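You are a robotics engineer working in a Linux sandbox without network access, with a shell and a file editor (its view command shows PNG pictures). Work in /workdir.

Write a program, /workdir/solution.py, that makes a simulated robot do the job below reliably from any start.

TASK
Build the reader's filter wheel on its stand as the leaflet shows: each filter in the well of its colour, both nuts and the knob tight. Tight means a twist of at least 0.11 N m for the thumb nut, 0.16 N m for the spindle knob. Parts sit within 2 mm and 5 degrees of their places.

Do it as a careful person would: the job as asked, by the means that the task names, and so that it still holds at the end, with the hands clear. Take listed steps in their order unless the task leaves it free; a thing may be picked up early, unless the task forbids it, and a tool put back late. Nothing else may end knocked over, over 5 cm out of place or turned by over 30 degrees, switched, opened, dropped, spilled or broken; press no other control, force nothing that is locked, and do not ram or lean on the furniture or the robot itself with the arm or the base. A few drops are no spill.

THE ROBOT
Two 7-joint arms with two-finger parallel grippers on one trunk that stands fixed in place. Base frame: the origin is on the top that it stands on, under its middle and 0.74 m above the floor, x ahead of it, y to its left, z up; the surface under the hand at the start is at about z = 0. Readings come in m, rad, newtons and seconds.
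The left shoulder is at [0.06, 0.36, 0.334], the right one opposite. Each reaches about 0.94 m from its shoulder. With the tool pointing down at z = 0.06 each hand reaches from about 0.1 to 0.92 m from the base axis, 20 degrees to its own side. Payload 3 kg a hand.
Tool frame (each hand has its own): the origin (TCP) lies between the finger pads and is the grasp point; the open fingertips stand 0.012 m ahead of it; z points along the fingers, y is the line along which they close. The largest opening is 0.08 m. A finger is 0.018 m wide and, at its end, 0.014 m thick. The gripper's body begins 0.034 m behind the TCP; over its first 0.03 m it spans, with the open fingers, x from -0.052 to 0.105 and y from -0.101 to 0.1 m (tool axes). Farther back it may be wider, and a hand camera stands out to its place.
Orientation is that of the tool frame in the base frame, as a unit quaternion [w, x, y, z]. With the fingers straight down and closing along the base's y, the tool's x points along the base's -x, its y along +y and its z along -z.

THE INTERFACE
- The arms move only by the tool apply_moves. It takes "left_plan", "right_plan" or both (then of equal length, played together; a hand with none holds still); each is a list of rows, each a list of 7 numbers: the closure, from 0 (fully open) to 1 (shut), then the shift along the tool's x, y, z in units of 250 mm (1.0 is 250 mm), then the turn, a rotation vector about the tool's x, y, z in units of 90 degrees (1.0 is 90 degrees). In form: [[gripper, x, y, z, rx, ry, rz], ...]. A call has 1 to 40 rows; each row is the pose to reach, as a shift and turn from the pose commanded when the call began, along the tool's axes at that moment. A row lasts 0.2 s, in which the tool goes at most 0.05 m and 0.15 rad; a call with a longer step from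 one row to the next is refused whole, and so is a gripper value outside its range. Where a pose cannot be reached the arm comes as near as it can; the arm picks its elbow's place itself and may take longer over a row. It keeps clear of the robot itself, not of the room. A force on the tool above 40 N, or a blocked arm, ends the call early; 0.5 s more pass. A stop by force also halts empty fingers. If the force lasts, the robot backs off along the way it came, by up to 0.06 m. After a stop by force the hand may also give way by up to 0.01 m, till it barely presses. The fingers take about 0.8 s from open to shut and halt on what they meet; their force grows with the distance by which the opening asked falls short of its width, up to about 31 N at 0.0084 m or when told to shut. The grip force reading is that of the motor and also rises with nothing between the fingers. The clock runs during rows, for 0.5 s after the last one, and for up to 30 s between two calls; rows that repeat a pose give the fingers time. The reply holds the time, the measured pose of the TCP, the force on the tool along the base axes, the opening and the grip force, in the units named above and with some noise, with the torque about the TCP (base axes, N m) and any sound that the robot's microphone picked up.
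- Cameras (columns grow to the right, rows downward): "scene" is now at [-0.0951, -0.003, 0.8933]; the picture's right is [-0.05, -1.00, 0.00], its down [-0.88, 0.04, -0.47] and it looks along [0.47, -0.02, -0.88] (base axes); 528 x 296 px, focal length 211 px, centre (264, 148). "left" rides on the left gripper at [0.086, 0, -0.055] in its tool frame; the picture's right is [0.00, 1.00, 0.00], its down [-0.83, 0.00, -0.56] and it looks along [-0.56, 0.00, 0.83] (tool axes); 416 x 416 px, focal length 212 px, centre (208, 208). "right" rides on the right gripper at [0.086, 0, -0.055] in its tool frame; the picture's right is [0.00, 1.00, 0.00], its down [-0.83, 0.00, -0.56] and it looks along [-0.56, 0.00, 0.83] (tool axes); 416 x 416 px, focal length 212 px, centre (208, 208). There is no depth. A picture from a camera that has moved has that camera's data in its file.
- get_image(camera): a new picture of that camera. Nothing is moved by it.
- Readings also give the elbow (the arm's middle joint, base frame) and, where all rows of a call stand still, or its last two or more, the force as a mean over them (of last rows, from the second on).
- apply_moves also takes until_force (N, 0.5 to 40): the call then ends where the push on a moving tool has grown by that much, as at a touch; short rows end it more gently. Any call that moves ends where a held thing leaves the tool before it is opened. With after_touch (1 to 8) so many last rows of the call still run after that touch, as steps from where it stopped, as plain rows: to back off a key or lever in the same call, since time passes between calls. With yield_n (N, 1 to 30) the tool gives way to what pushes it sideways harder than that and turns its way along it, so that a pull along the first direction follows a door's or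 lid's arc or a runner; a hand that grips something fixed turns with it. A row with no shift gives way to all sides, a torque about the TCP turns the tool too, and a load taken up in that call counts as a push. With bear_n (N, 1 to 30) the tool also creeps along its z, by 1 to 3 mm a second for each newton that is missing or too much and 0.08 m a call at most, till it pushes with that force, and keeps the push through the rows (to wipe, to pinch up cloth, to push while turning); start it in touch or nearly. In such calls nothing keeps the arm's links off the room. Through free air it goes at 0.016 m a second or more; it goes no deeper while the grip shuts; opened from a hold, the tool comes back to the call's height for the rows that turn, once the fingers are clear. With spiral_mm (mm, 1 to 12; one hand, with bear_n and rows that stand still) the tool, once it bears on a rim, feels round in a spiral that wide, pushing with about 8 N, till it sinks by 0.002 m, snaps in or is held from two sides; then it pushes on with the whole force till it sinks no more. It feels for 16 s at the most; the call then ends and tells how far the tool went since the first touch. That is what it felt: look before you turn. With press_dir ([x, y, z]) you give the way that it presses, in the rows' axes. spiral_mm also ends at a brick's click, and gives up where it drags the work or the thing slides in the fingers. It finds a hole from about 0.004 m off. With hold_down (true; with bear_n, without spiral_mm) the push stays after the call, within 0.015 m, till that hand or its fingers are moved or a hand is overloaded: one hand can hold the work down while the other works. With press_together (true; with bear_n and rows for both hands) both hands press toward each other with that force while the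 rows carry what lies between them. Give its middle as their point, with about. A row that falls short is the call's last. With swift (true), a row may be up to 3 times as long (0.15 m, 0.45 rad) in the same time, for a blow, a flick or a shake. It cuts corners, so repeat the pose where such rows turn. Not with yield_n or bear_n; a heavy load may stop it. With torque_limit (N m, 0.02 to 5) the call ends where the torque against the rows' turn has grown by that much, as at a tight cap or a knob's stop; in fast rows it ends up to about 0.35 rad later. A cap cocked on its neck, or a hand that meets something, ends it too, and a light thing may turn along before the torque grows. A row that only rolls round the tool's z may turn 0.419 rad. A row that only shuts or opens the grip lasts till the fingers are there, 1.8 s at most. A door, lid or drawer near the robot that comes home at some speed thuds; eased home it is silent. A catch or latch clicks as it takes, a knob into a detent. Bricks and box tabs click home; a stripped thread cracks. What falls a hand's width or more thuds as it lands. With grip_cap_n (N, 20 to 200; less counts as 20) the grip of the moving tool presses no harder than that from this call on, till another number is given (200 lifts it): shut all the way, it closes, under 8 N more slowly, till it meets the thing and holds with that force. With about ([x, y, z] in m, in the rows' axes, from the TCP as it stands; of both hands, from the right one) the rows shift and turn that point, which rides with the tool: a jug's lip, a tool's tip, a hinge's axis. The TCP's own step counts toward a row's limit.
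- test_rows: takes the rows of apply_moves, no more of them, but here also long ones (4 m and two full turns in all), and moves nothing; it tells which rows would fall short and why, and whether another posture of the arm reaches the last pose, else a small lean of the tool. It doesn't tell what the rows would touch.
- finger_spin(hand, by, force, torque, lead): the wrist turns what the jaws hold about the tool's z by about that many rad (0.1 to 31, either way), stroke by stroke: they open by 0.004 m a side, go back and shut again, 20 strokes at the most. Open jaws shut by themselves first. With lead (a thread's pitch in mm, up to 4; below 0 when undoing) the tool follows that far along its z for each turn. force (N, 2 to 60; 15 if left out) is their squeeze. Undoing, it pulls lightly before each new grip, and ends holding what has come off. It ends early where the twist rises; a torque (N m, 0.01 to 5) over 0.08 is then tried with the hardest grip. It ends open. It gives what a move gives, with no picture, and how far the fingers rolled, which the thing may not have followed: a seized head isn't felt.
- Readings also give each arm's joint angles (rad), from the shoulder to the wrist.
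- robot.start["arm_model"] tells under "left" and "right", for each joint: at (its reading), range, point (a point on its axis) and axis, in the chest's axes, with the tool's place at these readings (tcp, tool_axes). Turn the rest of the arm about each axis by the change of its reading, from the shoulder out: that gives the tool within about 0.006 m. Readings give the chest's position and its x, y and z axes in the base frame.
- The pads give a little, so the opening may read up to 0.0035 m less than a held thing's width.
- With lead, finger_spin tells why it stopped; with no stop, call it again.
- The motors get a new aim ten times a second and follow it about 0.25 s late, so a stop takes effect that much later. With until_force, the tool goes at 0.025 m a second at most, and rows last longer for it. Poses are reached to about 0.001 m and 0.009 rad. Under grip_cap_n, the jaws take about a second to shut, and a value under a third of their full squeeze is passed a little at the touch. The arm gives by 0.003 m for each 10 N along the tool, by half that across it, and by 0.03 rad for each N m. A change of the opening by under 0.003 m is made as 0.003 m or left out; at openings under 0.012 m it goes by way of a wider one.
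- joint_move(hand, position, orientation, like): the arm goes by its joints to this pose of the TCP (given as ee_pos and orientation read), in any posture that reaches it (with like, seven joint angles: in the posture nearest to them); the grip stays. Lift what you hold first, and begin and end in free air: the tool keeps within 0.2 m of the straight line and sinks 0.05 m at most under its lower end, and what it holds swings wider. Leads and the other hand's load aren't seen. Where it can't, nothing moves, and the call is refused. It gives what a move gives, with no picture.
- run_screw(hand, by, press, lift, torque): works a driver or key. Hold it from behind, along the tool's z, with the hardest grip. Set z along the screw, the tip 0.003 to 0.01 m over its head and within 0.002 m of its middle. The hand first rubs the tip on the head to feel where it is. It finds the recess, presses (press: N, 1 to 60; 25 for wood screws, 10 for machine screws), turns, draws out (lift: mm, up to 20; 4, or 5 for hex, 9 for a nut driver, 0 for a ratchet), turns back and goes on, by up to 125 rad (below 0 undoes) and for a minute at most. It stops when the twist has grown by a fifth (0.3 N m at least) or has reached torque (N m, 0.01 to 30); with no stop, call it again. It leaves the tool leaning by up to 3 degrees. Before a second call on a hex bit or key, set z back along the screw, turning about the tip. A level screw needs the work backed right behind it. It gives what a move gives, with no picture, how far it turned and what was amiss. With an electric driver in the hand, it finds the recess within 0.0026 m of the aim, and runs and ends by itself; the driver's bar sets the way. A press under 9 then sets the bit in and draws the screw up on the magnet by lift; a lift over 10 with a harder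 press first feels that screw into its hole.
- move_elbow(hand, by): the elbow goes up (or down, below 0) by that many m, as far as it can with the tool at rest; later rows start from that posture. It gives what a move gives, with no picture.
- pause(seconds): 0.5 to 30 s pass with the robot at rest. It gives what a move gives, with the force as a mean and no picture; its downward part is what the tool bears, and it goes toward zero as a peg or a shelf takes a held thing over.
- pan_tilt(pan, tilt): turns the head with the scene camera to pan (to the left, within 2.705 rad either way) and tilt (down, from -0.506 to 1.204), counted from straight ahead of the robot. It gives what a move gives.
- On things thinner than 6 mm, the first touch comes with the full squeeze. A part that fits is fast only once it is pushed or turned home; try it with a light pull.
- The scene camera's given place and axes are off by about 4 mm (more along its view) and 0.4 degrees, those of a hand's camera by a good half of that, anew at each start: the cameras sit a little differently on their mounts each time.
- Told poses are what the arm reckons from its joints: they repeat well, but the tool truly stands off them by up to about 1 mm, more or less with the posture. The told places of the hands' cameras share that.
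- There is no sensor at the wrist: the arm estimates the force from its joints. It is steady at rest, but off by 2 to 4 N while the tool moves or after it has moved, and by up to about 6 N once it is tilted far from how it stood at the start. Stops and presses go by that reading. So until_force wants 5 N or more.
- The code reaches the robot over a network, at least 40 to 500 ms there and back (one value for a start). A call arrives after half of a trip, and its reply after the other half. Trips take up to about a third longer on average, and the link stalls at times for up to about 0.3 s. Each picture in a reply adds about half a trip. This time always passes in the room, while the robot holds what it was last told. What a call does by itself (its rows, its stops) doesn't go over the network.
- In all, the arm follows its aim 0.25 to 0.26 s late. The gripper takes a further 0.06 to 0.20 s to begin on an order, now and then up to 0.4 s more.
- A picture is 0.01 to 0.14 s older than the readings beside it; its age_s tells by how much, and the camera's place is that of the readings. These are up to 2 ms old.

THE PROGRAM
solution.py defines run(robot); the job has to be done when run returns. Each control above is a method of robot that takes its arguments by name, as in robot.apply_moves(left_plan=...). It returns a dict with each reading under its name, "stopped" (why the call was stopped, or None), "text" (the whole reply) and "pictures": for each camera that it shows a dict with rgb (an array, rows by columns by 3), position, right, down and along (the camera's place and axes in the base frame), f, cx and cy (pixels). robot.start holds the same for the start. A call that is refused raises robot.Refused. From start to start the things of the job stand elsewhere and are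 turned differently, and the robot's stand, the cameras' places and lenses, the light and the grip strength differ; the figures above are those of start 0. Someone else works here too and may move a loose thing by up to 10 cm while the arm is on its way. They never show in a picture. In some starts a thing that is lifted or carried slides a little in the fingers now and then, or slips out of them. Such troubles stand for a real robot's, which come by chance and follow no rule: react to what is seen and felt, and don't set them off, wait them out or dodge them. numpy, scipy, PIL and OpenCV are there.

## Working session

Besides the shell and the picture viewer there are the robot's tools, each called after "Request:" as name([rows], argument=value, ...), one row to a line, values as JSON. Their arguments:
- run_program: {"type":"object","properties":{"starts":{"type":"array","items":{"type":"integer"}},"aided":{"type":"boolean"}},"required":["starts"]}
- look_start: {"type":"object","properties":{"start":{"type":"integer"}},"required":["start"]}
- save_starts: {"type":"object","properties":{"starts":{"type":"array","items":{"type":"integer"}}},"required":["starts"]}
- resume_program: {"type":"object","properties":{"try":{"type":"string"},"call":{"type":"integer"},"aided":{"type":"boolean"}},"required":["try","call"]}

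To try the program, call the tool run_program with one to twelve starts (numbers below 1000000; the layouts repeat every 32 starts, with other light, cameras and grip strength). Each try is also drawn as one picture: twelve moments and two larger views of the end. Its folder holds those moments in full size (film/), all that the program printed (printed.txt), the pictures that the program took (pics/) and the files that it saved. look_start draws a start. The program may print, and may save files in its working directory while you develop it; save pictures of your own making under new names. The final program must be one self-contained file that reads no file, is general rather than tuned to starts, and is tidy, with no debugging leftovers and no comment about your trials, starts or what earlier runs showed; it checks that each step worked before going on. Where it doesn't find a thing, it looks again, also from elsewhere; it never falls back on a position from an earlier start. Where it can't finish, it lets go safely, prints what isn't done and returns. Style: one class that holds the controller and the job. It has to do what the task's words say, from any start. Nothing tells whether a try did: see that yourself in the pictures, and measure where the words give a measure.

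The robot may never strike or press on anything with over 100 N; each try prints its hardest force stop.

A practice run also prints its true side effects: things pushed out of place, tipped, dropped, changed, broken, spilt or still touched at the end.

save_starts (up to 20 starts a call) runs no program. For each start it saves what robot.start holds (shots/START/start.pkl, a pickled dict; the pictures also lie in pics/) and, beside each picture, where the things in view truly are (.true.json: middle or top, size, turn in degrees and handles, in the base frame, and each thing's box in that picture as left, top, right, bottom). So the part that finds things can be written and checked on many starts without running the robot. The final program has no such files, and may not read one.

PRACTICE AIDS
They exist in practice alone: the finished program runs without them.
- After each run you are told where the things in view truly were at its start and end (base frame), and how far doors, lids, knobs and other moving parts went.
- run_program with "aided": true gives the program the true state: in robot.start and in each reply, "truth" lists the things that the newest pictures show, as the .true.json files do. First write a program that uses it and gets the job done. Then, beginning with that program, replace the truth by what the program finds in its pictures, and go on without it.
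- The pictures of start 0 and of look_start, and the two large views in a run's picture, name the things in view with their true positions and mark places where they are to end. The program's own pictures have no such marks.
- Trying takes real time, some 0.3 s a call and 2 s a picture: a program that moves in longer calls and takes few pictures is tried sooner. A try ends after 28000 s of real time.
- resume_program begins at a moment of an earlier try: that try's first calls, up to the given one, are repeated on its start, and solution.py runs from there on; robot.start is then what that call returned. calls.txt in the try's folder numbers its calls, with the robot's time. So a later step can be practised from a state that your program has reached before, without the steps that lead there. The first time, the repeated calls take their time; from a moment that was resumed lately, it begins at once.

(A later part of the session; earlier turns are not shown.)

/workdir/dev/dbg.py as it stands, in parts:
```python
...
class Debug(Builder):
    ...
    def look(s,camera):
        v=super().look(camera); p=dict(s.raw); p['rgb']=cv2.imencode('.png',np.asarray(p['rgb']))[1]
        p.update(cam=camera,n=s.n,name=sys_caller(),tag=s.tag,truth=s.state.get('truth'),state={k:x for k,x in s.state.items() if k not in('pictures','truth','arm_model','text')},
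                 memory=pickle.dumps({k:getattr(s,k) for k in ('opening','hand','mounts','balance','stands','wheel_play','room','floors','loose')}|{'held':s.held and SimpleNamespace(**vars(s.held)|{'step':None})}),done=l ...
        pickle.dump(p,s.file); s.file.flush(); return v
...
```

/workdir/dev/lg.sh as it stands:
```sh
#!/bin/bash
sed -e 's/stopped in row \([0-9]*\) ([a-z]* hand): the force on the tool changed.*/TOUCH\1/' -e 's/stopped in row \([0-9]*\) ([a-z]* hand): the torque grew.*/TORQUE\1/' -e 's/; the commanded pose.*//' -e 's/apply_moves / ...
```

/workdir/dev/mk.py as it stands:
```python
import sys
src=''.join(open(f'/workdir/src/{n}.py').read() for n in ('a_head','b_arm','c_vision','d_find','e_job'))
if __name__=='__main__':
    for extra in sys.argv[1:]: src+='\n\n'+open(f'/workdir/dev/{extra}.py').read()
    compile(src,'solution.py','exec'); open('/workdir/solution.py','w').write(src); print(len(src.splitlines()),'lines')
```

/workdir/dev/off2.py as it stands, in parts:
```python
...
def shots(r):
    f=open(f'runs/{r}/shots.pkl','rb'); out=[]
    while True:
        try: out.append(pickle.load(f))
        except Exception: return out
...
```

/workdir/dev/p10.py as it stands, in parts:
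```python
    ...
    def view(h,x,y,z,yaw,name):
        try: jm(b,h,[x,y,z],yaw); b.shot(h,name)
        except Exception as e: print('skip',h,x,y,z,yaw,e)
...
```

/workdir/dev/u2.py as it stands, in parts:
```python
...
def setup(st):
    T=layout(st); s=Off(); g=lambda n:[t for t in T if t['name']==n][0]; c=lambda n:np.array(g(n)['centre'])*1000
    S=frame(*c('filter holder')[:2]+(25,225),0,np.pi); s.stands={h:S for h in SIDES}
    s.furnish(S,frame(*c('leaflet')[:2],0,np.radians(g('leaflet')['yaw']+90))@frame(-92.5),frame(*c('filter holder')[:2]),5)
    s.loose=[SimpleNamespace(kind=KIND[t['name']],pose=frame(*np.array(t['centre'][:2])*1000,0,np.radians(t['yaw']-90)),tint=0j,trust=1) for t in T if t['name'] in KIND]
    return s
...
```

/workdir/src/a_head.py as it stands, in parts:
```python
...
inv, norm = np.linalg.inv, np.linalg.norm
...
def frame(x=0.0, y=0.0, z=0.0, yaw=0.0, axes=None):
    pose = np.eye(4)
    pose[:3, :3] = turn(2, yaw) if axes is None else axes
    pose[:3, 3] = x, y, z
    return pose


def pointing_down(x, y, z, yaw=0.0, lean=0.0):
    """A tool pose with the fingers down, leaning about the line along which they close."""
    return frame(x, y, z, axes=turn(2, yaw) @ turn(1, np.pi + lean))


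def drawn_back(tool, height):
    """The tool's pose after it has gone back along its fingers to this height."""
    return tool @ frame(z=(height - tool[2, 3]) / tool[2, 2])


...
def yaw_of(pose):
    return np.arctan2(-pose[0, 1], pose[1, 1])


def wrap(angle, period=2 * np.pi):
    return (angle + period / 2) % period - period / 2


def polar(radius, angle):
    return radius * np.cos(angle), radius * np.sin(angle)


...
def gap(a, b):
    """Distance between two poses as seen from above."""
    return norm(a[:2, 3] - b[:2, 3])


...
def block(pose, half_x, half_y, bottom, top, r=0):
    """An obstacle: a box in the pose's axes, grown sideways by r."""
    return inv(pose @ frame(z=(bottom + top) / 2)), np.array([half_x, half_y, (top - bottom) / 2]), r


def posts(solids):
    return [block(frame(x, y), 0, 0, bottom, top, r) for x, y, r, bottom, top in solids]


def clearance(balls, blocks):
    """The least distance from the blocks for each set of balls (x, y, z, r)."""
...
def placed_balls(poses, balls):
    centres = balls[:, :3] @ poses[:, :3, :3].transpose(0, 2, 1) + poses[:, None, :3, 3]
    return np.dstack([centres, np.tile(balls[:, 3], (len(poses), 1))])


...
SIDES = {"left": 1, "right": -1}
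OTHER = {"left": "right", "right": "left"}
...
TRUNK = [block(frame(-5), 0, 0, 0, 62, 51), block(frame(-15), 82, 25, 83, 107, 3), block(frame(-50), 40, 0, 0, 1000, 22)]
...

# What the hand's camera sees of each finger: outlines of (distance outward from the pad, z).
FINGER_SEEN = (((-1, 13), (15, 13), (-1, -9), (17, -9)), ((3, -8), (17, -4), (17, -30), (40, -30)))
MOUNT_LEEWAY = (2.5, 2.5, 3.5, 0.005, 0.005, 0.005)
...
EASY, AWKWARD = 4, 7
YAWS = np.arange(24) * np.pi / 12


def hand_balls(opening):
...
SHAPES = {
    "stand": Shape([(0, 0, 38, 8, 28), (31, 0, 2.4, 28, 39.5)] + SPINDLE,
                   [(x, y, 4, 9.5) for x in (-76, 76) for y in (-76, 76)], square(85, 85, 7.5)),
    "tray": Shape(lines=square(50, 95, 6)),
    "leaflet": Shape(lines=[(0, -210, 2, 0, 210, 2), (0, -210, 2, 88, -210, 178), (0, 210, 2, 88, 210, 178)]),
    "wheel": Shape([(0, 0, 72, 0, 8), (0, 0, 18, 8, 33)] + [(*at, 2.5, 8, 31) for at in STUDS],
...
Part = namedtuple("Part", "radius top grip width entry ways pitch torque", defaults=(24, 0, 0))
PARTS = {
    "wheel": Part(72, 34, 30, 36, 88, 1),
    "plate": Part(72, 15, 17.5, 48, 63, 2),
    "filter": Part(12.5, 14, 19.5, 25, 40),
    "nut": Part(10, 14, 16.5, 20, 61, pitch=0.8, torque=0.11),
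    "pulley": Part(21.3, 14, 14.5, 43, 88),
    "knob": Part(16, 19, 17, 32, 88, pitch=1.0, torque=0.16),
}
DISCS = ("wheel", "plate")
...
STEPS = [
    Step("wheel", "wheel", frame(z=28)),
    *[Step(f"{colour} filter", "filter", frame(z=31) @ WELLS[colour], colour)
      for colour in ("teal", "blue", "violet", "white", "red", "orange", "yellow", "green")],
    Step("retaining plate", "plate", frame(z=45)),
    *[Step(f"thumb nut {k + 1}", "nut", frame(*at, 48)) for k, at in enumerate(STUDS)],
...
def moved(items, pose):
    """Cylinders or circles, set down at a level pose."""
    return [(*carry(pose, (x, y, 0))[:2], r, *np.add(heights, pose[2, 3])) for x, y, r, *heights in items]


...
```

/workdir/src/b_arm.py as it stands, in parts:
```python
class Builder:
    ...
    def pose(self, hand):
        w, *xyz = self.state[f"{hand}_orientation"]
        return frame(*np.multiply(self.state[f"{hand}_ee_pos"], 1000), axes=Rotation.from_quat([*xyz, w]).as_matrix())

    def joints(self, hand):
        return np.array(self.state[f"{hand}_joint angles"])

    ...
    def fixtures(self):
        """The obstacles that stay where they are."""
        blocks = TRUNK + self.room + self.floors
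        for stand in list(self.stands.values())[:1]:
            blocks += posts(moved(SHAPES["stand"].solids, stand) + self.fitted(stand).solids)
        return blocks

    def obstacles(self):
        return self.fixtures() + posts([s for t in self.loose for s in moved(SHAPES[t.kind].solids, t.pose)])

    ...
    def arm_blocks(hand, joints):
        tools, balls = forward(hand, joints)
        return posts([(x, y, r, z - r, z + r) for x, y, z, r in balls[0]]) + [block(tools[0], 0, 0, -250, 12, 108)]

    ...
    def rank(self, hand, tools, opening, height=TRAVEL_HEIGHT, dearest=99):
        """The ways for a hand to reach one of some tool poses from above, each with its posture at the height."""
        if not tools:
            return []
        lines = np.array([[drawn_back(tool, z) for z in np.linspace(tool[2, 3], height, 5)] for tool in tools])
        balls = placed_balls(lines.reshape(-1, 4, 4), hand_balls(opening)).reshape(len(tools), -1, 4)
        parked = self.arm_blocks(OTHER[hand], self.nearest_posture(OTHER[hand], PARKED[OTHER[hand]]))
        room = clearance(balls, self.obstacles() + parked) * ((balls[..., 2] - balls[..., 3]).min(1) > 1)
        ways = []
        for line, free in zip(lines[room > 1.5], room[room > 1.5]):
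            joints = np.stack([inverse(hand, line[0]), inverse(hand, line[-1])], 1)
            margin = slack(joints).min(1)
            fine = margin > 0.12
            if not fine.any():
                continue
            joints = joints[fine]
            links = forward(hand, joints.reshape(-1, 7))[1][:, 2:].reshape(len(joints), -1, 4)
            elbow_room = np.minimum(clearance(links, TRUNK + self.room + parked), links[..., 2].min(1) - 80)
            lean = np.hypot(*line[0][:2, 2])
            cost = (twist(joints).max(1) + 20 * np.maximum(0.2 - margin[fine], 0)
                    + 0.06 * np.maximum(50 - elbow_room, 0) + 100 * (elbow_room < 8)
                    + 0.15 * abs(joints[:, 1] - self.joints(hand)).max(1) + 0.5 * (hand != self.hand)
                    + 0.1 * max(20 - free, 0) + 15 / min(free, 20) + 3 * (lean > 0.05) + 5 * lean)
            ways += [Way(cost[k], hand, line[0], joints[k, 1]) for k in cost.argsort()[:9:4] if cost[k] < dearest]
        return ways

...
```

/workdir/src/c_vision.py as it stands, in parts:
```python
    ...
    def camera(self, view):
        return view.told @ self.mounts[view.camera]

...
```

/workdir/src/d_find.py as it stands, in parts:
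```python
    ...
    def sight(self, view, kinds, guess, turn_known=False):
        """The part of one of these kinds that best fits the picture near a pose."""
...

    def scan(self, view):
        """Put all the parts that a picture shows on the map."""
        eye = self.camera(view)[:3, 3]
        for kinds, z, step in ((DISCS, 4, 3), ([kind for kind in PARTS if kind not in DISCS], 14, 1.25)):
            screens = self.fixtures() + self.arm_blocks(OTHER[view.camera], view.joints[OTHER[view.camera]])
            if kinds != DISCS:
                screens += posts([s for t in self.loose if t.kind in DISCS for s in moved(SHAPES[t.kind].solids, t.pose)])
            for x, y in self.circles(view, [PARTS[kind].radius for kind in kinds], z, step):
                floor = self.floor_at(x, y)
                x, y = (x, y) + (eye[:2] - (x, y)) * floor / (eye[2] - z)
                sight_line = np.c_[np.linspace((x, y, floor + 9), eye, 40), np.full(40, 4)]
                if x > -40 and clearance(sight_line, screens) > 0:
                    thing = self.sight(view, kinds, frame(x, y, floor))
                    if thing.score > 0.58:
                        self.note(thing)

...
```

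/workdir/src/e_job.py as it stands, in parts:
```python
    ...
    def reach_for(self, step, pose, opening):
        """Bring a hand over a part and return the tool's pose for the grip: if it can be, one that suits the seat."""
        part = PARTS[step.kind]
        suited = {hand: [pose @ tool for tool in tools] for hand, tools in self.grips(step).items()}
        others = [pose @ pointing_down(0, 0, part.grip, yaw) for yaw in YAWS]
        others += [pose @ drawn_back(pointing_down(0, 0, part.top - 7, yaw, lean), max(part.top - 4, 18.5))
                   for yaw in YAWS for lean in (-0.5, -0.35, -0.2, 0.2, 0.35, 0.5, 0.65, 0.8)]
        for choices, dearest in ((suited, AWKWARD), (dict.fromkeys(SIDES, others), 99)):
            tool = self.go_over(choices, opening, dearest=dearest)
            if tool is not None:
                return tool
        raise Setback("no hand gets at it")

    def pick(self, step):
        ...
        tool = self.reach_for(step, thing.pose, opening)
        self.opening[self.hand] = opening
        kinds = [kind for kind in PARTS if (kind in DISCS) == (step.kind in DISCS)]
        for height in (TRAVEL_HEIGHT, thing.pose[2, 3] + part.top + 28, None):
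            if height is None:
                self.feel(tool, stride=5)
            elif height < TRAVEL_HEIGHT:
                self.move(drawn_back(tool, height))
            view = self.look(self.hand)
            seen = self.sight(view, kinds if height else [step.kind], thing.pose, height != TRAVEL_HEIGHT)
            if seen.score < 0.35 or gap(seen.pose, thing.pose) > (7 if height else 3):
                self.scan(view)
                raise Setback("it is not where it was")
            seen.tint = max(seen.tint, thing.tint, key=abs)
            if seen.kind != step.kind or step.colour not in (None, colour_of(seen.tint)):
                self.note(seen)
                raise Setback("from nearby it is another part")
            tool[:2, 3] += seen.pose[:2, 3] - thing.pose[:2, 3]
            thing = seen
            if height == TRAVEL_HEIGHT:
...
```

View /workdir/v/probe.png

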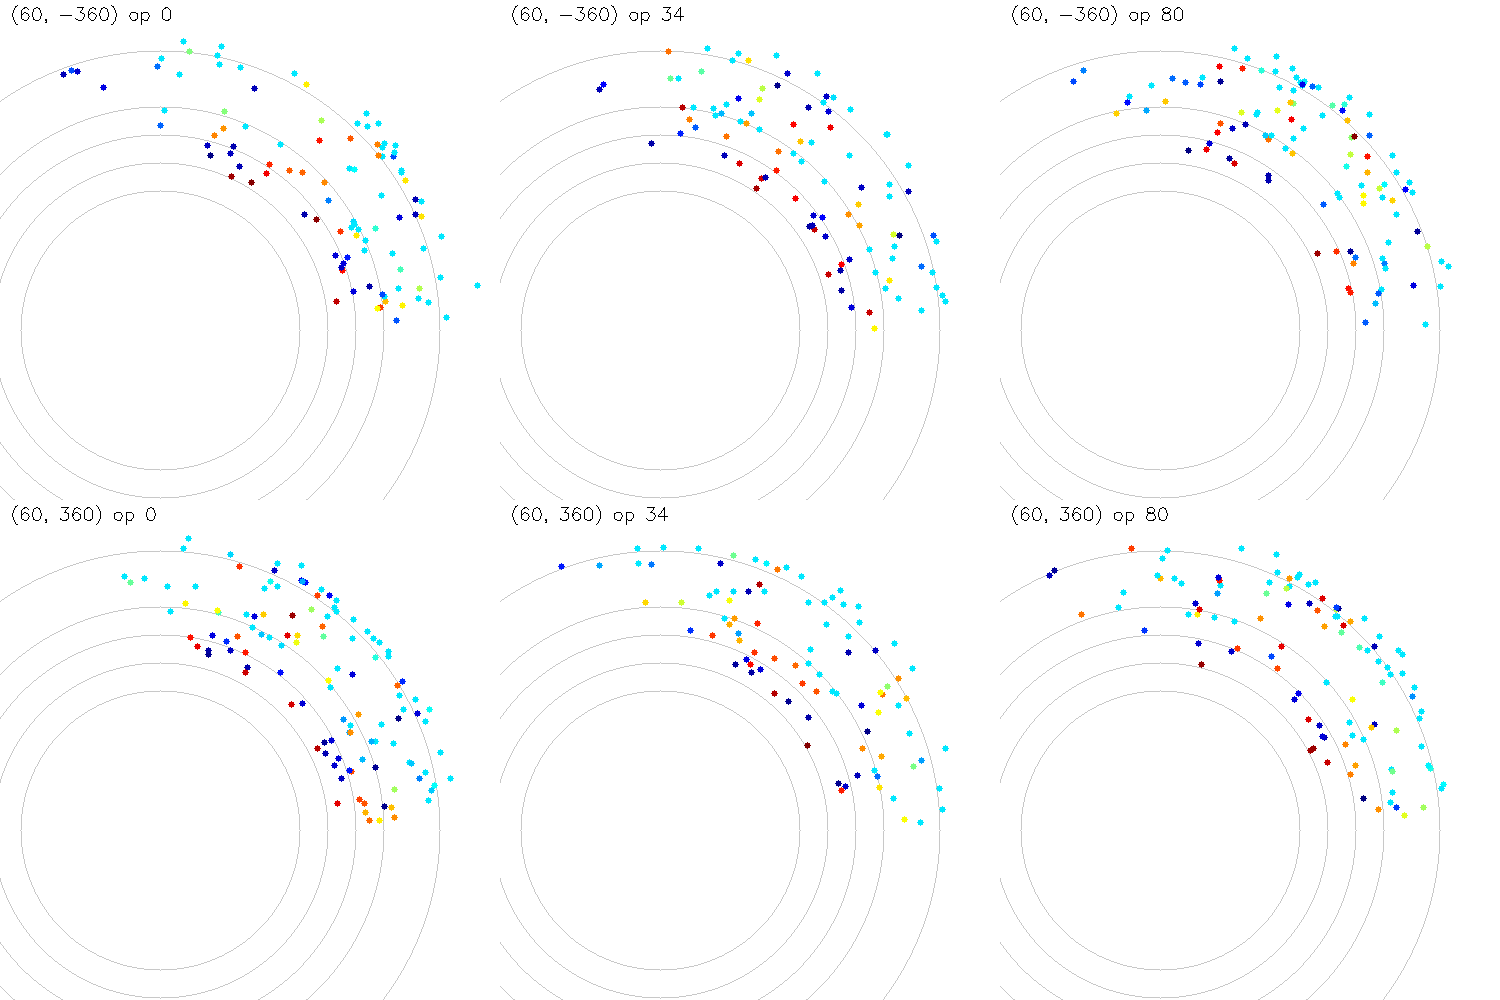

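```bash
cd /workdir && cat > dev/x5.py <<'EOF'
__name__='x'
exec(open('dev/x4.py').read())
from scipy.optimize import least_squares
E=[d for d in D if d['c'][1]!=0 and 'body' in d['why']]
L=np.array([frame(-d['c'][0],-d['c'][1])@d['L'] for d in E])
def hand(p):
    x0,z0,ly,cx,cz,cr,fz,fr,bx,bz,br=p
    return np.array([(x0,y,z0,0) for y in np.linspace(-ly,ly,9)]+[(cx,0,cz,cr),(0,0,fz,fr),(bx,0,bz,br)])
def dist(p,L):
    B=placed_balls(L,hand(p[:11])); bx,R,z0,z1,x2=p[11:]
    zz=np.clip(B[...,2],z0,z1)
    xx=np.clip(B[...,0],x2,bx)
    return np.sqrt((B[...,0]-xx)**2+B[...,1]**2+(B[...,2]-zz)**2)-B[...,3]-R
best=None; rng=np.random.default_rng(0)
for i in range(30):
    p0=np.array([0,-65,70,70,-65,0,-140,10,-20,-60,0, 0,130,0,80,-40.])+rng.normal(0,12,16)
    r=least_squares(lambda p:dist(p,L).min(1),p0,loss='soft_l1',f_scale=1.5)
    if best is None or r.cost<best.cost: best=r
p=best.x; print(p.round(1),best.cost); e=dist(p,L).min(1); print(np.percentile(e,[1,5,25,50,75,95,99]))
print(np.bincount(dist(p,L).argmin(1)))
for i in np.argsort(-abs(e))[:25]: print(E[i]['hand'],L[i][:3,3],f'yaw {yaw_of(L[i]):.2f} lean {np.arcsin(L[i][2,0]):.2f}',round(e[i],1),dist(p,L)[i].argmin())
EOF
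python3 dev/x5.py
```

```text
[  -0.1  -51.    81.5   91.7  -70.5   -3.7 -318.6   46.5    5.6  -60.5   37.    -0.1  127.5   15.4  129.3   15.8] 1495.2894478658313
[-7.53 -4.33 -1.35  0.05  1.35  3.74  9.  ]
[223   0   0   0   0   0   0   0 221 207   0 182]
left [140.12  94.49 128.01] yaw -1.07 lean -0.38 -23.2 0
left [ 71.01 134.4  132.52] yaw 0.24 lean 0.66 15.3 0
right [ -11.2  -179.65   18.5 ] yaw 0.82 lean -0.00 15.2 8
left [110.33  52.07  97.04] yaw -0.11 lean 0.60 -15.1 11
left [129.61  85.   124.73] yaw -0.56 lean 0.44 -14.9 0
right [  31.5  -115.79   98.95] yaw 2.06 lean -0.39 -14.8 11
right [121.2  -77.76 122.44] yaw 0.10 lean 0.73 14.5 11
left [ -6.04 174.9   18.5 ] yaw -0.88 lean -0.00 13.5 0
left [ 38.1  124.29  97.24] yaw -2.39 lean -0.28 -12.8 11
left [96.89 63.79 95.2 ] yaw -2.65 lean -0.52 -12.6 11
left [ 49.34 204.12  89.61] yaw -0.41 lean -0.52 12.4 0
right [110.39 -75.96 138.33] yaw -0.00 lean 0.77 11.9 11
right [  70.52 -135.78   57.15] yaw -0.26 lean 0.69 11.5 8
right [114.09 -72.18  65.81] yaw 0.12 lean 0.99 10.1 11
left [ 76.58 134.76 120.19] yaw -1.04 lean -0.45 -9.4 0
right [  76.2  -112.65   34.25] yaw -0.27 lean 0.94 9.0 11
left [ 69.55 155.12  18.5 ] yaw -2.65 lean -0.00 8.9 8
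right [159.29 -50.16  82.15] yaw 2.65 lean -0.00 8.7 11
left [99.27 69.19 86.59] yaw 0.68 lean 0.70 -8.7 11
left [ 47.31 161.2   18.5 ] yaw -2.47 lean -0.00 8.2 11
right [ 126.76 -102.47  105.36] yaw 2.45 lean -0.00 8.2 11
right [153.74 -19.69  96.58] yaw 2.51 lean -0.19 7.9 11
left [99.98 73.35 83.24] yaw 0.12 lean 0.73 -7.7 11
right [  90.53 -130.71  117.81] yaw 0.07 lean 0.93 7.6 8
left [164.56  28.47  62.64] yaw -2.46 lean -0.00 7.6 11
```

```bash
cd /workdir && cat > dev/x6.py <<'EOF'
__name__='x'
exec(open('dev/x4.py').read())
from scipy.optimize import least_squares
E=[d for d in D if d['c'][1]!=0 and 'body' in d['why']]
L=np.array([frame(-d['c'][0],-d['c'][1])@d['L'] for d in E])
# hand: rounded boxes; base: vertical segment sampled, with radius per sample
def dist(p,L):
    x0,x1,ly,z0,z1, cx,cy,cz,cr, R,h0,h1,bx = p
    pts=np.c_[np.full(40,bx),np.zeros(40),np.linspace(h0,h1,40)]
    loc=np.einsum('nji,nkj->nki',L[:,:3,:3],pts[None]-L[:,None,:3,3])
    q=np.stack([np.clip(loc[...,0],min(x0,x1),max(x0,x1)),np.clip(loc[...,1],-ly,ly),np.clip(loc[...,2],min(z0,z1),max(z0,z1))],-1)
    a=norm(loc-q,axis=2).min(1)-R
    b=norm(loc-(cx,cy,cz),axis=2).min(1)-R-cr
    return np.stack([a,b],1)
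best=None; rng=np.random.default_rng(0)
for i in range(12):
    p0=np.array([-20,20,80,-90,-40, 80,0,-65,5, 120,0,100,0.])+rng.normal(0,12,13)
    r=least_squares(lambda p:dist(p,L).min(1),p0,loss='soft_l1',f_scale=1.)
    print(round(r.cost),end=' ')
    if best is None or r.cost<best.cost: best=r
p=best.x; print(p.round(1),best.cost); e=dist(p,L).min(1); print(np.percentile(e,[1,5,25,50,75,95,99]))
print(np.bincount(dist(p,L).argmin(1)))
for i in np.argsort(-abs(e))[:12]: print(E[i]['hand'],L[i][:3,3],f'yaw {yaw_of(L[i]):.2f} lean {np.arcsin(L[i][2,0]):.2f}',round(e[i],1),dist(p,L)[i].argmin())
print('upright')
T=[(np.degrees(abs(wrap(yaw_of(l)-np.arctan2(l[1,3],l[0,3])))),norm(l[:2,3]),np.degrees(abs(np.arctan2(l[1,3],l[0,3])))) for l in L if l[2,3]==18.5 and l[2,2]<-.9999]
print(' '.join(f'{a:.0f}:{r:.0f}' for a,r,z in sorted(T)))
EOF
python3 dev/x6.py
```

```text
2896 2900 2915 2879 2904 2910 2910 2943 2929 2898 2920 2915 [ -2.6  -2.6  63.4 -73.8 -56.3  87.3   0.2 -71.  -15.9 143.1  15.9 121.5   0.6] 2879.2946288921867
[-16.2  -11.15  -2.98  -0.01   2.11  10.86  13.42]
[624 209]
left [ 80.28  87.84 137.  ] yaw 0.79 lean 0.95 29.0 0
left [112.03  40.13 137.74] yaw 0.23 lean 0.69 22.9 0
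right [ 126.76 -102.47  105.36] yaw 2.45 lean -0.00 21.8 0
right [137.43 -67.25  18.5 ] yaw 2.04 lean -0.00 -20.7 0
right [159.29 -50.16  82.15] yaw 2.65 lean -0.00 18.7 0
right [110.39 -75.96 138.33] yaw -0.00 lean 0.77 18.4 0
left [143.21  59.29  11.3 ] yaw -2.11 lean -0.00 -18.0 0
left [140.12  94.49 128.01] yaw -1.07 lean -0.38 -18.0 0
right [135.1  -69.66  18.5 ] yaw 1.98 lean -0.11 -17.8 0
left [136.7   73.06  18.5 ] yaw -2.02 lean -0.00 -17.8 0
left [ 43.94 154.89  18.5 ] yaw -1.06 lean -0.07 -17.5 0
left [129.08  42.82  18.5 ] yaw 2.71 lean -0.48 -17.4 0
upright
2:214 3:215 4:214 4:214 5:214 5:214 5:214 6:212 6:215 6:214 7:214 7:214 7:215 8:214 9:212 9:214 10:214 12:211 12:211 12:212 13:213 13:213 14:213 17:210 18:208 18:210 20:208 20:208 20:207 20:208 21:208 21:207 21:208 22:205 23:200 23:203 24:205 24:203 25:202 25:202 25:203 26:202 28:200 29:194 31:190 31:194 31:194 32:192 32:192 34:189 34:188 34:186 37:183 38:183 39:177 39:180 39:177 41:171 43:167 44:168 44:175 44:168 45:166 46:169 46:167 46:171 47:180 48:172 48:168 50:171 50:175 51:178 51:175 55:185 55:184 57:188 59:193 59:193 60:194 60:193 61:193 61:191 62:194 63:196 64:198 65:194 66:199 66:199 67:200 67:201 67:201 67:202 68:200 69:202 70:203 71:202 71:202 72:204 74:203 74:204 76:206 76:205 76:205 77:205 77:207 77:204 80:205 80:208 80:206 81:207 81:205 82:206 82:207 83:207 84:207 85:208 85:205 86:209 89:205 89:209 90:209 90:208 91:209 92:209 94:208 94:205 95:207 97:208 97:206 97:207 97:207 100:206 100:208 102:207 102:207 103:204 104:207 104:205 104:203 106:200 107:205 107:205 107:205 108:202 109:204 110:202 112:199 116:197 117:197 117:197 117:196 117:196 117:196 117:194 117:197 118:196 119:194 119:194 122:190 123:191 123:186 125:185 126:185 130:176 131:182 131:183 132:180 132:178 133:178 133:174 133:178 135:177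 135:175 136:163 139:174 140:172 141:180 142:170 143:175 143:153 144:155 144:166 145:168 146:155 148:161 149:156 153:157 153:158 156:159 156:158 158:159 159:158 160:160 160:160 161:160 164:160 167:159 167:159 167:159 167:160 168:158 169:159 170:160 170:159 171:159 171:158 172:159 172:158 173:158 175:158 177:158 177:159 178:157 179:158 179:158 180:157
```

```bash
cd /workdir && cat > dev/x5.py <<'EOF'
__name__='x'
exec(open('dev/x4.py').read())
from scipy.optimize import least_squares
E=[d for d in D if d['c'][1]!=0 and 'body' in d['why']]
L=np.array([frame(-d['c'][0],-d['c'][1])@d['L'] for d in E])
def hand(p):
    z0,ly,cx,cz,cr,bx,bz,br,ax,az,ar=p
    return np.array([(0,-ly,z0,0),(0,ly,z0,0),(cx,0,cz,cr),(bx,0,bz,br),(ax,0,az,ar)])
def dist(p,L,mode):
    B=placed_balls(L,hand(p[:11])); R,z0,z1,n=p[11:]
    if mode==0: 
        zz=np.clip(B[...,2],z0,z1); return np.sqrt(B[...,0]**2+B[...,1]**2+(B[...,2]-zz)**2)-B[...,3]-R
    if mode==1: # flat-topped cylinder of radius n, grown by R-n
        return np.hypot(np.maximum(np.hypot(B[...,0],B[...,1])-n,0),np.maximum(B[...,2]-z1,0))-B[...,3]-(R-n)
    zs=np.linspace(z0,z1,mode)
    return np.sqrt((B[...,0]**2+B[...,1]**2)[...,None]+(B[...,2,None]-zs)**2).min(-1)-B[...,3]-R
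for mode in (0,1,2,3):
  best=None; rng=np.random.default_rng(0)
  for i in range(25):
    p0=np.array([-55,80,90,-70,0,0,-60,30,0,-120,20, 125,30,110,40.])+rng.normal(0,15,15)
    r=least_squares(lambda p:dist(p,L,mode).min(1),p0,loss='soft_l1',f_scale=1.5)
    if best is None or r.cost<best.cost: best=r
  p=best.x; print(mode,p.round(1),round(best.cost)); e=dist(p,L,mode).min(1); print('  ',np.percentile(e,[1,5,25,50,75,95,99]),np.bincount(dist(p,L,mode).argmin(1)))
print('strong leans, z=18.5')
T=[(np.arcsin(l[2,0]),np.degrees(abs(wrap(yaw_of(l)-np.arctan2(l[1,3],l[0,3]),np.pi))),norm(l[:2,3])) for l in L if l[2,3]==18.5 and (l[2,0]>.6 or l[2,0]<-.44)]
print(' '.join(f'{l:.2f}/{a:.0f}:{r:.0f}' for l,a,r in sorted(T) if a<35))
EOF
python3 dev/x5.py
```

```text
0 [-51.   81.3  91.5 -70.8  -3.5  -1.2 -12.    5.2 -10.2 -57.2  21.7 127.6  20.3 127.3  32.5] 1428
   [-6.42 -3.88 -1.31  0.02  1.27  3.81 10.63] [230 226 207  31 139]
1 [-42.7 121.4  68.8 -47.7   0.   -8.2 -47.8   0.    9.9 -90.1  -2.  162.6  16.2 179.9 162.6] 0
   [-0. -0. -0. -0.  0.  0.  0.] [178 181 290 184]
2 [-54.   80.4  90.7 -73.9  -3.8  -0.6 -10.7   3.1  -9.2 -58.5  22.5 130.6  47.6 118.3  32.5] 1539
   [-6.73 -4.3  -1.4  -0.03  1.4   4.29  9.81] [229 226 206  35 137]
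3 [-51.2  81.2  91.  -70.7  -4.   -0.9 -11.4   4.4 -11.9 -56.8  19.4 128.5  44.2 125.3  32.5] 1418
   [-6.05 -3.89 -1.3   0.07  1.28  3.8  10.57] [233 228 208  30 134]
strong leans, z=18.5
-0.55/30:130 -0.54/30:130 -0.52/20:130 -0.52/33:132 -0.52/14:130 -0.51/18:132 -0.50/10:130 -0.50/22:133 -0.50/9:130 -0.49/5:130 -0.49/24:133 -0.49/22:133 -0.49/28:133 -0.49/19:133 -0.48/5:132 -0.48/10:132 -0.47/26:135 -0.47/4:132 -0.47/2:130 -0.47/4:130 -0.47/1:132 -0.46/0:132 -0.46/13:133 -0.46/32:135 0.65/13:152 0.65/22:150 0.65/31:152 0.68/5:149 0.68/8:147 0.68/13:149 0.69/2:147 0.71/29:144 0.72/8:146 0.72/15:144 0.73/3:144 0.75/8:142 0.76/10:141 0.77/21:141 0.79/30:139 0.79/12:138 0.79/8:137 0.81/28:138 0.82/3:135 0.83/4:135 0.84/29:134 0.85/3:128 0.86/30:132 0.87/14:130 0.88/17:130 0.88/20:130 0.89/13:128 0.89/16:129 0.90/34:128 0.92/24:127 0.94/2:122 0.95/17:122 0.95/5:121 0.96/34:125 0.96/30:124 0.98/31:122
```

```bash
cd /workdir && cat > dev/x7.py <<'EOF'
__name__='x'
exec(open('dev/x4.py').read())
from scipy.optimize import least_squares
E=[d for d in D if d['c'][1]!=0]
L=np.array([frame(-d['c'][0],-d['c'][1])@d['L'] for d in E]); body=np.array(['body' in d['why'] for d in E])
def hand(p):
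    z0,ly,r0,cx,cz,cr,bx,bz,br,ax,az,ar,fz,fr=p
    return np.array([(0,-ly,z0,r0),(0,ly,z0,r0),(cx,0,cz,cr),(bx,0,bz,br),(ax,0,az,ar),(0,0,fz,fr)])
def dist(p,L):
    B=placed_balls(L,hand(p[:14])); r,top,r1=p[14:]; rho=np.hypot(B[...,0],B[...,1])
    return np.stack([np.hypot(np.maximum(rho-r,0),np.maximum(B[...,2]-top,0))-B[...,3], rho-r1-B[...,3]],-1)
def res(p):
    d=dist(p,L).min(1); own=np.where(body,d[:,0],d[:,1]); oth=np.where(body,d[:,1],d[:,0])
    return np.r_[own*np.where(body,1,.3),np.minimum(oth,0)]
best=None; rng=np.random.default_rng(0)
for i in range(25):
    p0=np.array([-51,81,50,91,-71,47,-10,-57,70,0,-12,55,-150,70, 70,135,50.])+rng.normal(0,6,17)
    r=least_squares(res,p0,loss='soft_l1',f_scale=1.5)
    if best is None or r.cost<best.cost: best=r
p=best.x; print(hand(p[:14]).round(1),p[14:],round(best.cost)); d=dist(p,L); 
for k,m in enumerate((body,~body)): print('  ',np.percentile(d[m][...,k].min(1),[1,5,25,50,75,95,99]),np.bincount(d[m][...,k].argmin(1)))
low=body&(L[:,2,3]==18.5)&((L[:,2,0]>.6)|(L[:,2,0]<-.4)); print('low',np.percentile(d[low][...,0].min(1),[1,5,25,50,75,95,99]))
H=hand(p[:14]); M=[d for d in D if d['c'][1]==0 and 'body' in d['why']]; LM=np.array([d['L'] for d in M]); B=placed_balls(LM,H)
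for k in range(3): print('mast',k,np.percentile(clearance(B,TRUNK[k:k+1]),[1,5,25,50,75,95,99]))
print('mast',np.percentile(clearance(B,TRUNK[:3]),[1,5,25,50,75,95,99]))
def blocks(q): return [block(frame(q[0]),0,0,0,q[1],q[2]),block(frame(q[3]),abs(q[4]),abs(q[5]),q[6],q[7],0),block(frame(q[8]),0,0,0,1000,q[9])]
best=None
for i in range(20):
    q0=np.array([-5,62,51,-15,82,25,83,107,-30,30.])+rng.normal(0,12,10)
    r=least_squares(lambda q:clearance(B,blocks(q)),q0,loss='soft_l1',f_scale=1.5)
    if best is None or r.cost<best.cost: best=r
q=best.x; print(q,np.percentile(clearance(B,blocks(q)),[1,5,25,50,75,95,99]),np.bincount(np.argmin([clearance(B,[b]) for b in blocks(q)],0)))
EOF
python3 dev/x7.py
```

```text
[[   0.   -81.3  -50.9   30.6]
 [   0.    81.3  -50.9   30.6]
 [  91.5    0.   -71.7   27.2]
 [ -12.9    0.   -56.9   49.8]
 [  -0.6    0.   -16.5   38.9]
 [   0.     0.  -169.2   71.2]] [ 96.91 143.26  86.14] 2504
   [-5.67 -3.72 -1.25  0.1   1.41  4.15 10.57] [231 226 203 132  41]
   [-31.   -25.09  -2.26  10.62  18.15  33.13  49.  ] [30 28 56 10  0 28]
low [-4.53 -3.33 -0.81  0.24  1.42  3.17  4.09]
mast 0 [-22.09 -20.1  -15.42  -6.63   4.22  45.27  63.5 ]
mast 1 [-43.21 -41.9  -30.64 -17.    -5.52  13.88  41.1 ]
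mast 2 [-25.59 -12.6    2.97  13.58  21.78  46.12  85.27]
mast [-44.21 -42.02 -30.65 -19.41 -10.75   2.68  41.1 ]
[ 19.27  -5.04 160.6  -25.3   46.84  15.87   7.11  95.07  -7.16   8.26] [-14.47  -6.55  -1.45   0.06   1.17  10.63  22.52] [275 106  45]
```

```bash
cd /workdir && dev/lg.sh 017_start5 200 | grep -v "^.* test " | grep -n "trying\|reach\|REFUSED\|==" | sed -n 1,70p | cut -c1-150; cat > dev/x8.py <<'EOF'
exec(open('dev/off2.py').read())
P=[p for p in shots('017_start5') if p['tag'].startswith('thumb nut') and p['name']=='pick']
print([(p['n'],p['tag']) for p in P][:12])
ims=[cv2.imdecode(p['rgb'],-1)[...,::-1] for p in P[3:9]]
cv2.imwrite('v/s5.png',np.vstack([np.hstack(ims[:3]),np.hstack(ims[3:6])]))
EOF
python3 dev/x8.py
```

```text
3:[37 62] == wheel
4:[41 88] reach right [315.57 281.76 30. ] yaw 1.30 lean 0.20 [ 1.11 0.55 0.08 1.9 -0.03 0.49 -0.11]
9:wheel: it has to be taken again with an upright hand; trying again.
11:[54 104] == wheel
12:[56 105] reach right [270.3 299.65 30. ] yaw 1.57 lean 0.00 [ 1.25 0.68 0.02 1.62 -0.02 0.85 -0.3 ]
22:[72 127] == teal filter
23:[74 130] reach right [356.09 163.3 19.5 ] yaw -2.62 lean 0.00 [ 1. 0.44 0.06 2.02 -0.04 0.68 -2.58]
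34:[90 145] == blue filter
35:[93 154] reach left [ 100.74 -132.89 19.5 ] yaw -1.83 lean 0.00 [ 0.25 0.57 1.19 2.36 -0.84 0.74 0.24]
40:blue filter: the hand does not get it to its seat; trying again.
42:[107 172] == blue filter
43:[110 178] reach right [300.03 -59.89 19.5 ] yaw -0.26 lean 0.00 [ 0.9 -0.06 -0. 2.78 -0.01 0.42 1.17]
54:[126 195] == violet filter
55:[129 199] reach right [ 432.22 -286.38 19.5 ] yaw 1.05 lean 0.00 [ 0.23 -0.07 -0.04 2.8 0. 0.41 -0.85]
66:[146 216] == white filter
67:[148 219] reach right [ 408.01 -160.53 19.5 ] yaw -0.00 lean 0.00 [ 0.61 -0.02 -0.1 2.73 -0.01 0.43 0.53]
70:white filter: it is not where it was; trying again.
71:[152 223] == white filter
72:[154 224] reach right [ 420.54 -241.07 19.5 ] yaw -0.26 lean 0.00 [ 0.39 -0.07 -0.08 2.79 -0.01 0.41 0.58]
83:[170 240] == red filter
84:[172 242] reach right [368.72 32.09 19.5 ] yaw 0.26 lean 0.00 [ 0.88 0.21 0.02 2.4 -0.01 0.53 0.65]
95:[188 258] == orange filter
96:[191 264] reach left [ 293.37 -249.67 19.5 ] yaw -0.79 lean 0.00 [ 1.2 0.57 0.01 1.81 -0.01 0.77 0.43]
107:[207 281] == yellow filter
108:[232 316] reach left [ 109.71 -232.18 18.5 ] yaw -2.62 lean 0.50 [ 0.39 0.58 0.91 2.24 0.1 0.45 -1.51]
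113:yellow filter: it has to be taken again with an upright hand; trying again.
115:[245 333] == yellow filter
116:[260 350] reach left [ 210.66 -269.87 19.5 ] yaw -2.62 lean 0.00 [ 0.39 1.04 1.16 1.76 -1.07 1.13 -0.7 ]
127:[277 369] == green filter
128:[279 373] reach left [ 27.16 -126.56 18.5 ] yaw -0.26 lean 0.80 [ 1.24 0.49 -0.03 1.97 0.67 1.29 0.56]
133:green filter: it has to be taken again with an upright hand; trying again.
135:[292 392] == green filter
136:[295 397] reach left [ 240.77 -269.33 19.5 ] yaw -2.09 lean 0.00 [ 0.76 0.67 0.59 1.78 -0.49 0.84 -0.5 ]
147:[311 413] == retaining plate
148:[313 418] reach left [229.98 553.37 18.5 ] yaw -0.12 lean 0.65 [ 0.61 0.07 -1.05 2.63 -0.32 1.07 -0.34]
153:retaining plate: it has to be taken again with an upright hand; trying again.
155:[326 438] == retaining plate
156:[329 443] reach left [390.84 479.77 17.5 ] yaw -0.26 lean 0.00 [-0.33 -0.14 -0.01 2.88 -0.01 0.4 -0.6 ]
167:[345 467] == thumb nut 1
168:[348 474] reach right [368.32 -67.87 16.5 ] yaw 0.52 lean 0.00 [ 0.67 0.04 0.09 2.65 -0.02 0.45 0.25]
190:[383 583] == thumb nut 2
191:[385 586] reach right [93.21 24.16 18.5 ] yaw 0.00 lean 0.65 [ 1.71 0.17 -0.64 2.48 0.79 1.04 0.47]
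196:thumb nut 2: it is not where it was; trying again.
197:[391 593] == thumb nut 2
198:[396 605] reach left [93.15 21.76 18.5 ] yaw 0.00 lean 0.65 [0.17 0.07 0.85 2.62 0.62 0.94 0.54]
203:thumb nut 2: it is not where it was; trying again.
204:[402 612] == thumb nut 2
205:[406 620] reach left [93.16 21.97 18.5 ] yaw -0.00 lean 0.65 [0.16 0.08 0.86 2.62 0.62 0.94 0.53]
210:thumb nut 2: it is not where it was; trying again.
211:[412 627] == thumb nut 2
212:[416 635] reach left [93.04 21.85 18.5 ] yaw 0.00 lean 0.65 [0.15 0.08 0.87 2.62 0.61 0.94 0.55]
217:thumb nut 2: it is not where it was; trying again.
218:[422 642] == thumb nut 2
219:[426 650] reach left [93.22 21.67 18.5 ] yaw -0.00 lean 0.65 [0.2 0.07 0.82 2.62 0.62 0.94 0.53]
224:thumb nut 2: it is not where it was; trying again.
225:[432 656] == thumb nut 2
226:[436 664] reach left [93.19 21.86 18.5 ] yaw 0.00 lean 0.65 [0.16 0.08 0.85 2.62 0.61 0.94 0.54]
231:thumb nut 2: it is not where it was; trying again.
232:[442 671] == thumb nut 2
233:[446 678] reach left [93.02 21.98 18.5 ] yaw -0.00 lean 0.65 [0.15 0.08 0.86 2.62 0.62 0.94 0.53]
238:thumb nut 2: it is not where it was; trying again.
239:[452 685] == thumb nut 2
240:[456 693] reach left [93.1 21.9 18.5] yaw 0.00 lean 0.65 [0.16 0.08 0.85 2.62 0.61 0.94 0.54]
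245:thumb nut 2: it is not where it was; trying again.
246:[462 700] == thumb nut 2
247:[466 707] reach left [93.32 21.81 18.5 ] yaw -0.00 lean 0.65 [0.2 0.07 0.81 2.62 0.62 0.94 0.53]
252:thumb nut 2: it is not where it was; trying again.
253:[472 714] == thumb nut 2
254:[476 721] reach left [93.25 21.88 18.5 ] yaw 0.00 lean 0.65 [0.14 0.08 0.88 2.62 0.61 0.94 0.54]
259:thumb nut 2: it is not where it was; trying again.
[(349, 'thumb nut 1'), (351, 'thumb nut 1'), (353, 'thumb nut 1'), (386, 'thumb nut 2'), (388, 'thumb nut 2'), (390, 'thumb nut 2'), (397, 'thumb nut 2'), (399, 'thumb nut 2'), (401, 'thumb nut 2'), (407, 'thumb nut 2'), (409, 'thumb nut 2'), (411, 'thumb nut 2')]
```

View /workdir/v/s5.png

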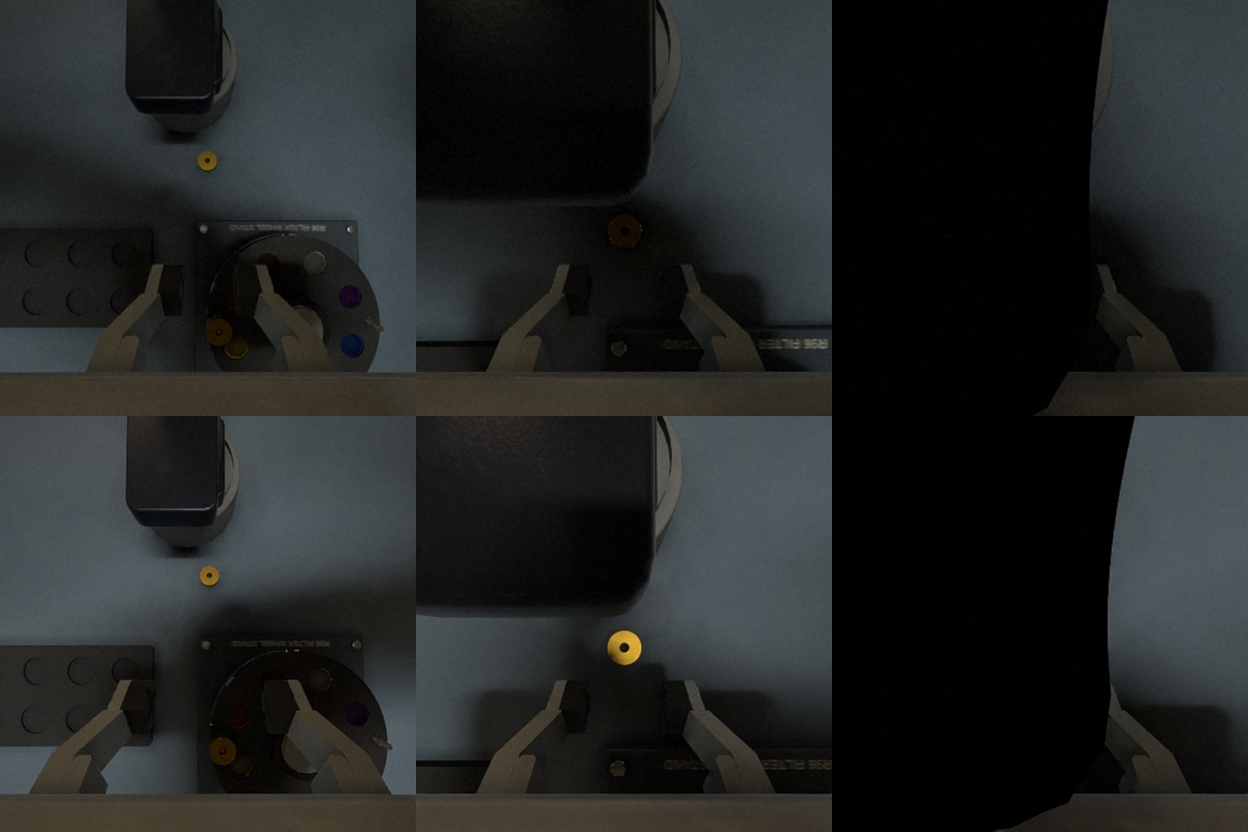

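```bash
cd /workdir && cp -r src /tmp/src_017 && python3 - <<'EOF'
import re
def sub(f,a,b):
    s=open(f).read(); assert s.count(a)==1,(f,a,s.count(a)); open(f,'w').write(s.replace(a,b))
A,B,C,D,E=[f'src/{n}.py' for n in ('a_head','b_arm','c_vision','d_find','e_job')]
sub(A,'''
# What the hand's camera sees''','''# The robot keeps these balls (x, y, z, r in the tool's frame) out of these posts round the bases of its arms.
GUARD_BALLS = np.array([(0, -81, -51, 31), (0, 81, -51, 31), (91, 0, -72, 27), (-13, 0, -57, 50), (0, 0, -17, 39)])
GUARDS = posts([(60, 360 * side, r, 0, top) for side in SIDES.values() for r, top in ((97, 143), (70, 400))])

# What the hand's camera sees''')
sub(A,'''YAWS = np.arange(24) * np.pi / 12
''','''YAWS = np.arange(24) * np.pi / 12
LEANS = (-0.55, -0.4, -0.2, 0.2, 0.35, 0.5, 0.65, 0.8, 0.95)
''')
sub(A,'"knob": Part(16, 19, 17,','"knob": Part(16, 17, 17,')
sub(B,'''        room = clearance(balls, self.obstacles() + parked) * ((balls[..., 2] - balls[..., 3]).min(1) > 1)
''','''        guard = clearance(placed_balls(lines.reshape(-1, 4, 4), GUARD_BALLS).reshape(len(tools), -1, 4), GUARDS)
        room = np.minimum(clearance(balls, self.obstacles() + parked), guard + 4)
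        room *= (balls[..., 2] - balls[..., 3]).min(1) > 1
''')
sub(D,'''    def scan(self, view):
        """Put all the parts that a picture shows on the map."""
        eye = self.camera(view)[:3, 3]
        for kinds, z, step in ((DISCS, 4, 3), ([kind for kind in PARTS if kind not in DISCS], 14, 1.25)):
            screens = self.fixtures() + self.arm_blocks(OTHER[view.camera], view.joints[OTHER[view.camera]])
            if kinds != DISCS:
                screens += posts([s for t in self.loose if t.kind in DISCS for s in moved(SHAPES[t.kind].solids, t.pose)])
''','''    def is_hidden(self, view, pose, screens):
        """Whether one of some obstacles stands between the camera and a part."""
        sight_line = np.linspace(pose[:3, 3] + (0, 0, 9), self.camera(view)[:3, 3], 40)
        return clearance(np.c_[sight_line, np.full(40, 4)], screens) <= 0

    def scan(self, view):
        """Put all the parts that a picture shows on the map."""
        eye = self.camera(view)[:3, 3]
        for kinds, z, step in ((DISCS, 4, 3), ([kind for kind in PARTS if kind not in DISCS], 14, 1.25)):
            screens = self.fixtures() + self.arm_blocks(OTHER[view.camera], view.joints[OTHER[view.camera]])
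            if kinds != DISCS:
                screens += posts([s for t in self.loose if t.kind in DISCS for s in moved(SHAPES[t.kind].solids, t.pose)])
''')
sub(D,'''                sight_line = np.c_[np.linspace((x, y, floor + 9), eye, 40), np.full(40, 4)]
                if x > -40 and clearance(sight_line, screens) > 0:
''','''                if x > -40 and not self.is_hidden(view, frame(x, y, floor), screens):
''')
sub(E,'''        others = [pose @ pointing_down(0, 0, part.grip, yaw) for yaw in YAWS]
        others += [pose @ drawn_back(pointing_down(0, 0, part.top - 7, yaw, lean), max(part.top - 4, 18.5))
                   for yaw in YAWS for lean in (-0.5, -0.35, -0.2, 0.2, 0.35, 0.5, 0.65, 0.8)]
        for choices, dearest in ((suited, AWKWARD), (dict.fromkeys(SIDES, others), 99)):
''','''        upright = [pose @ pointing_down(0, 0, part.grip, yaw) for yaw in YAWS]
        tiers = [(suited, AWKWARD)]
        # A leaning hand that cannot come nearer takes the part farther out on its fingertips.
        for offset in (3, 7, 10):
            leaning = [pose @ pointing_down(*polar(offset * np.sign(lean), yaw), part.top + 3.5, yaw, lean)
                       for yaw in YAWS for lean in LEANS if abs(lean) > offset / 20]
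            tiers.append((dict.fromkeys(SIDES, upright + leaning), 99))
        for choices, dearest in tiers:
''')
sub(E,'''            view = self.look(self.hand)
            seen = self.sight(view, kinds if height''','''            view = self.look(self.hand)
            if self.is_hidden(view, thing.pose, TRUNK):
                continue
            seen = self.sight(view, kinds if height''')
EOF
cat > dev/x9.py <<'EOF'
exec(open('dev/u2.py').read().split("if __name__")[0])
for st,kind in ((6,'nut'),(5,'nut'),(7,'nut')):
  s=setup(st); s.done=STEPS[:10]; s.loose=[]; s.check_hold=lambda:None; s.play=lambda *a,**k:None
  step=[t for t in STEPS if t.kind==kind][0]
  for R in (112,117,122,130,145):
    out=[]
    for az in (-45,-20,0,25,50,70,85,100):
        p=frame(60+R*np.cos(np.radians(az)),-360+R*np.sin(np.radians(az)))
        if clearance(np.array([[(*p[:2,3],7,10)]]),s.obstacles())[0]<=2: out.append('-'); continue
        try:
            t=s.reach_for(step,p,34); g=clearance(placed_balls(t[None],GUARD_BALLS),GUARDS)[0]
            out.append(f'{az}:{s.hand[0]}{np.arcsin(t[2,0]):.2f}/{gap(t,p):.0f}/{g:.0f}')
        except Setback: out.append(f'{az}:FAIL')
    print(st,R,*out,flush=True)
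EOF
time python3 dev/x9.py
```

```text
6 112 -45:FAIL -20:r0.95/10/-0 0:r0.95/10/-0 25:FAIL 50:r0.95/10/-0 70:r0.95/10/-0 85:r0.95/10/-0 100:FAIL
6 117 -45:r0.95/7/-1 -20:r0.95/3/-2 0:r0.95/3/-2 25:l-0.55/10/-1 50:r0.95/3/-2 70:r0.95/3/-2 85:r0.95/3/-2 100:r0.95/10/0
6 122 -45:r0.95/3/1 -20:r0.95/3/3 0:r0.95/3/3 25:l-0.55/7/1 50:r0.95/3/3 70:r0.95/3/3 85:r0.95/3/1 100:r0.95/7/3
6 130 -45:r0.95/3/6 -20:r0.95/3/11 0:r0.95/3/11 25:l-0.55/3/5 50:r0.95/3/9 70:r0.95/3/11 85:r0.95/3/9 100:r0.95/3/7
6 145 -45:r0.95/3/21 -20:r0.95/3/26 0:r0.95/3/24 25:r0.80/3/13 50:l-0.40/3/11 70:l-0.40/3/10 85:l-0.55/3/13 100:l-0.40/3/10
5 112 -45:FAIL -20:r0.95/10/-1 0:r0.95/10/-0 25:r0.95/10/-0 50:FAIL 70:r0.95/10/-0 85:r0.95/10/-0 100:FAIL
5 117 -45:FAIL -20:r0.95/7/1 0:r0.95/3/-2 25:r0.95/3/-2 50:r0.95/7/-1 70:r0.95/3/-2 85:r0.95/3/-2 100:r0.95/10/0
5 122 -45:FAIL -20:r0.95/3/2 0:r0.95/3/3 25:r0.95/3/3 50:r0.95/3/0 70:r0.95/3/3 85:r0.95/3/3 100:r0.95/7/3
5 130 -45:FAIL -20:r0.95/3/10 0:r0.95/3/11 25:r0.95/3/11 50:l-0.55/3/4 70:r0.95/3/11 85:r0.95/3/9 100:r0.95/3/7
5 145 -45:FAIL -20:r0.95/3/23 0:r0.95/3/26 25:l-0.40/3/9 50:l-0.40/3/11 70:l-0.40/3/10 85:l-0.40/3/6 100:l-0.40/3/10
7 112 -45:FAIL -20:r0.95/10/-0 0:r0.95/10/-0 25:r0.95/10/-0 50:r0.95/10/-0 70:r0.95/10/-0 85:r0.95/10/-0 100:FAIL
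7 117 -45:r0.95/10/-1 -20:r0.95/3/-2 0:r0.95/3/-2 25:r0.95/3/-2 50:r0.95/3/-2 70:r0.95/3/-2 85:r0.95/3/-2 100:r0.95/10/0
7 122 -45:r0.95/3/-2 -20:r0.95/3/3 0:r0.95/3/3 25:r0.95/3/3 50:r0.95/3/3 70:r0.95/3/3 85:r0.95/3/1 100:r0.95/7/3
7 130 -45:r0.95/3/6 -20:r0.95/3/10 0:r0.95/3/11 25:r0.95/3/9 50:r0.95/3/11 70:r0.95/3/11 85:r0.95/3/9 100:r0.95/3/7
7 145 -45:r0.95/3/21 -20:r0.95/3/25 0:r0.95/3/26 25:l-0.40/3/9 50:l-0.40/3/11 70:l-0.40/3/10 85:l-0.55/3/13 100:l-0.40/3/10
real	2m50.770s
user	2m49.072s
sys	0m1.792s
```

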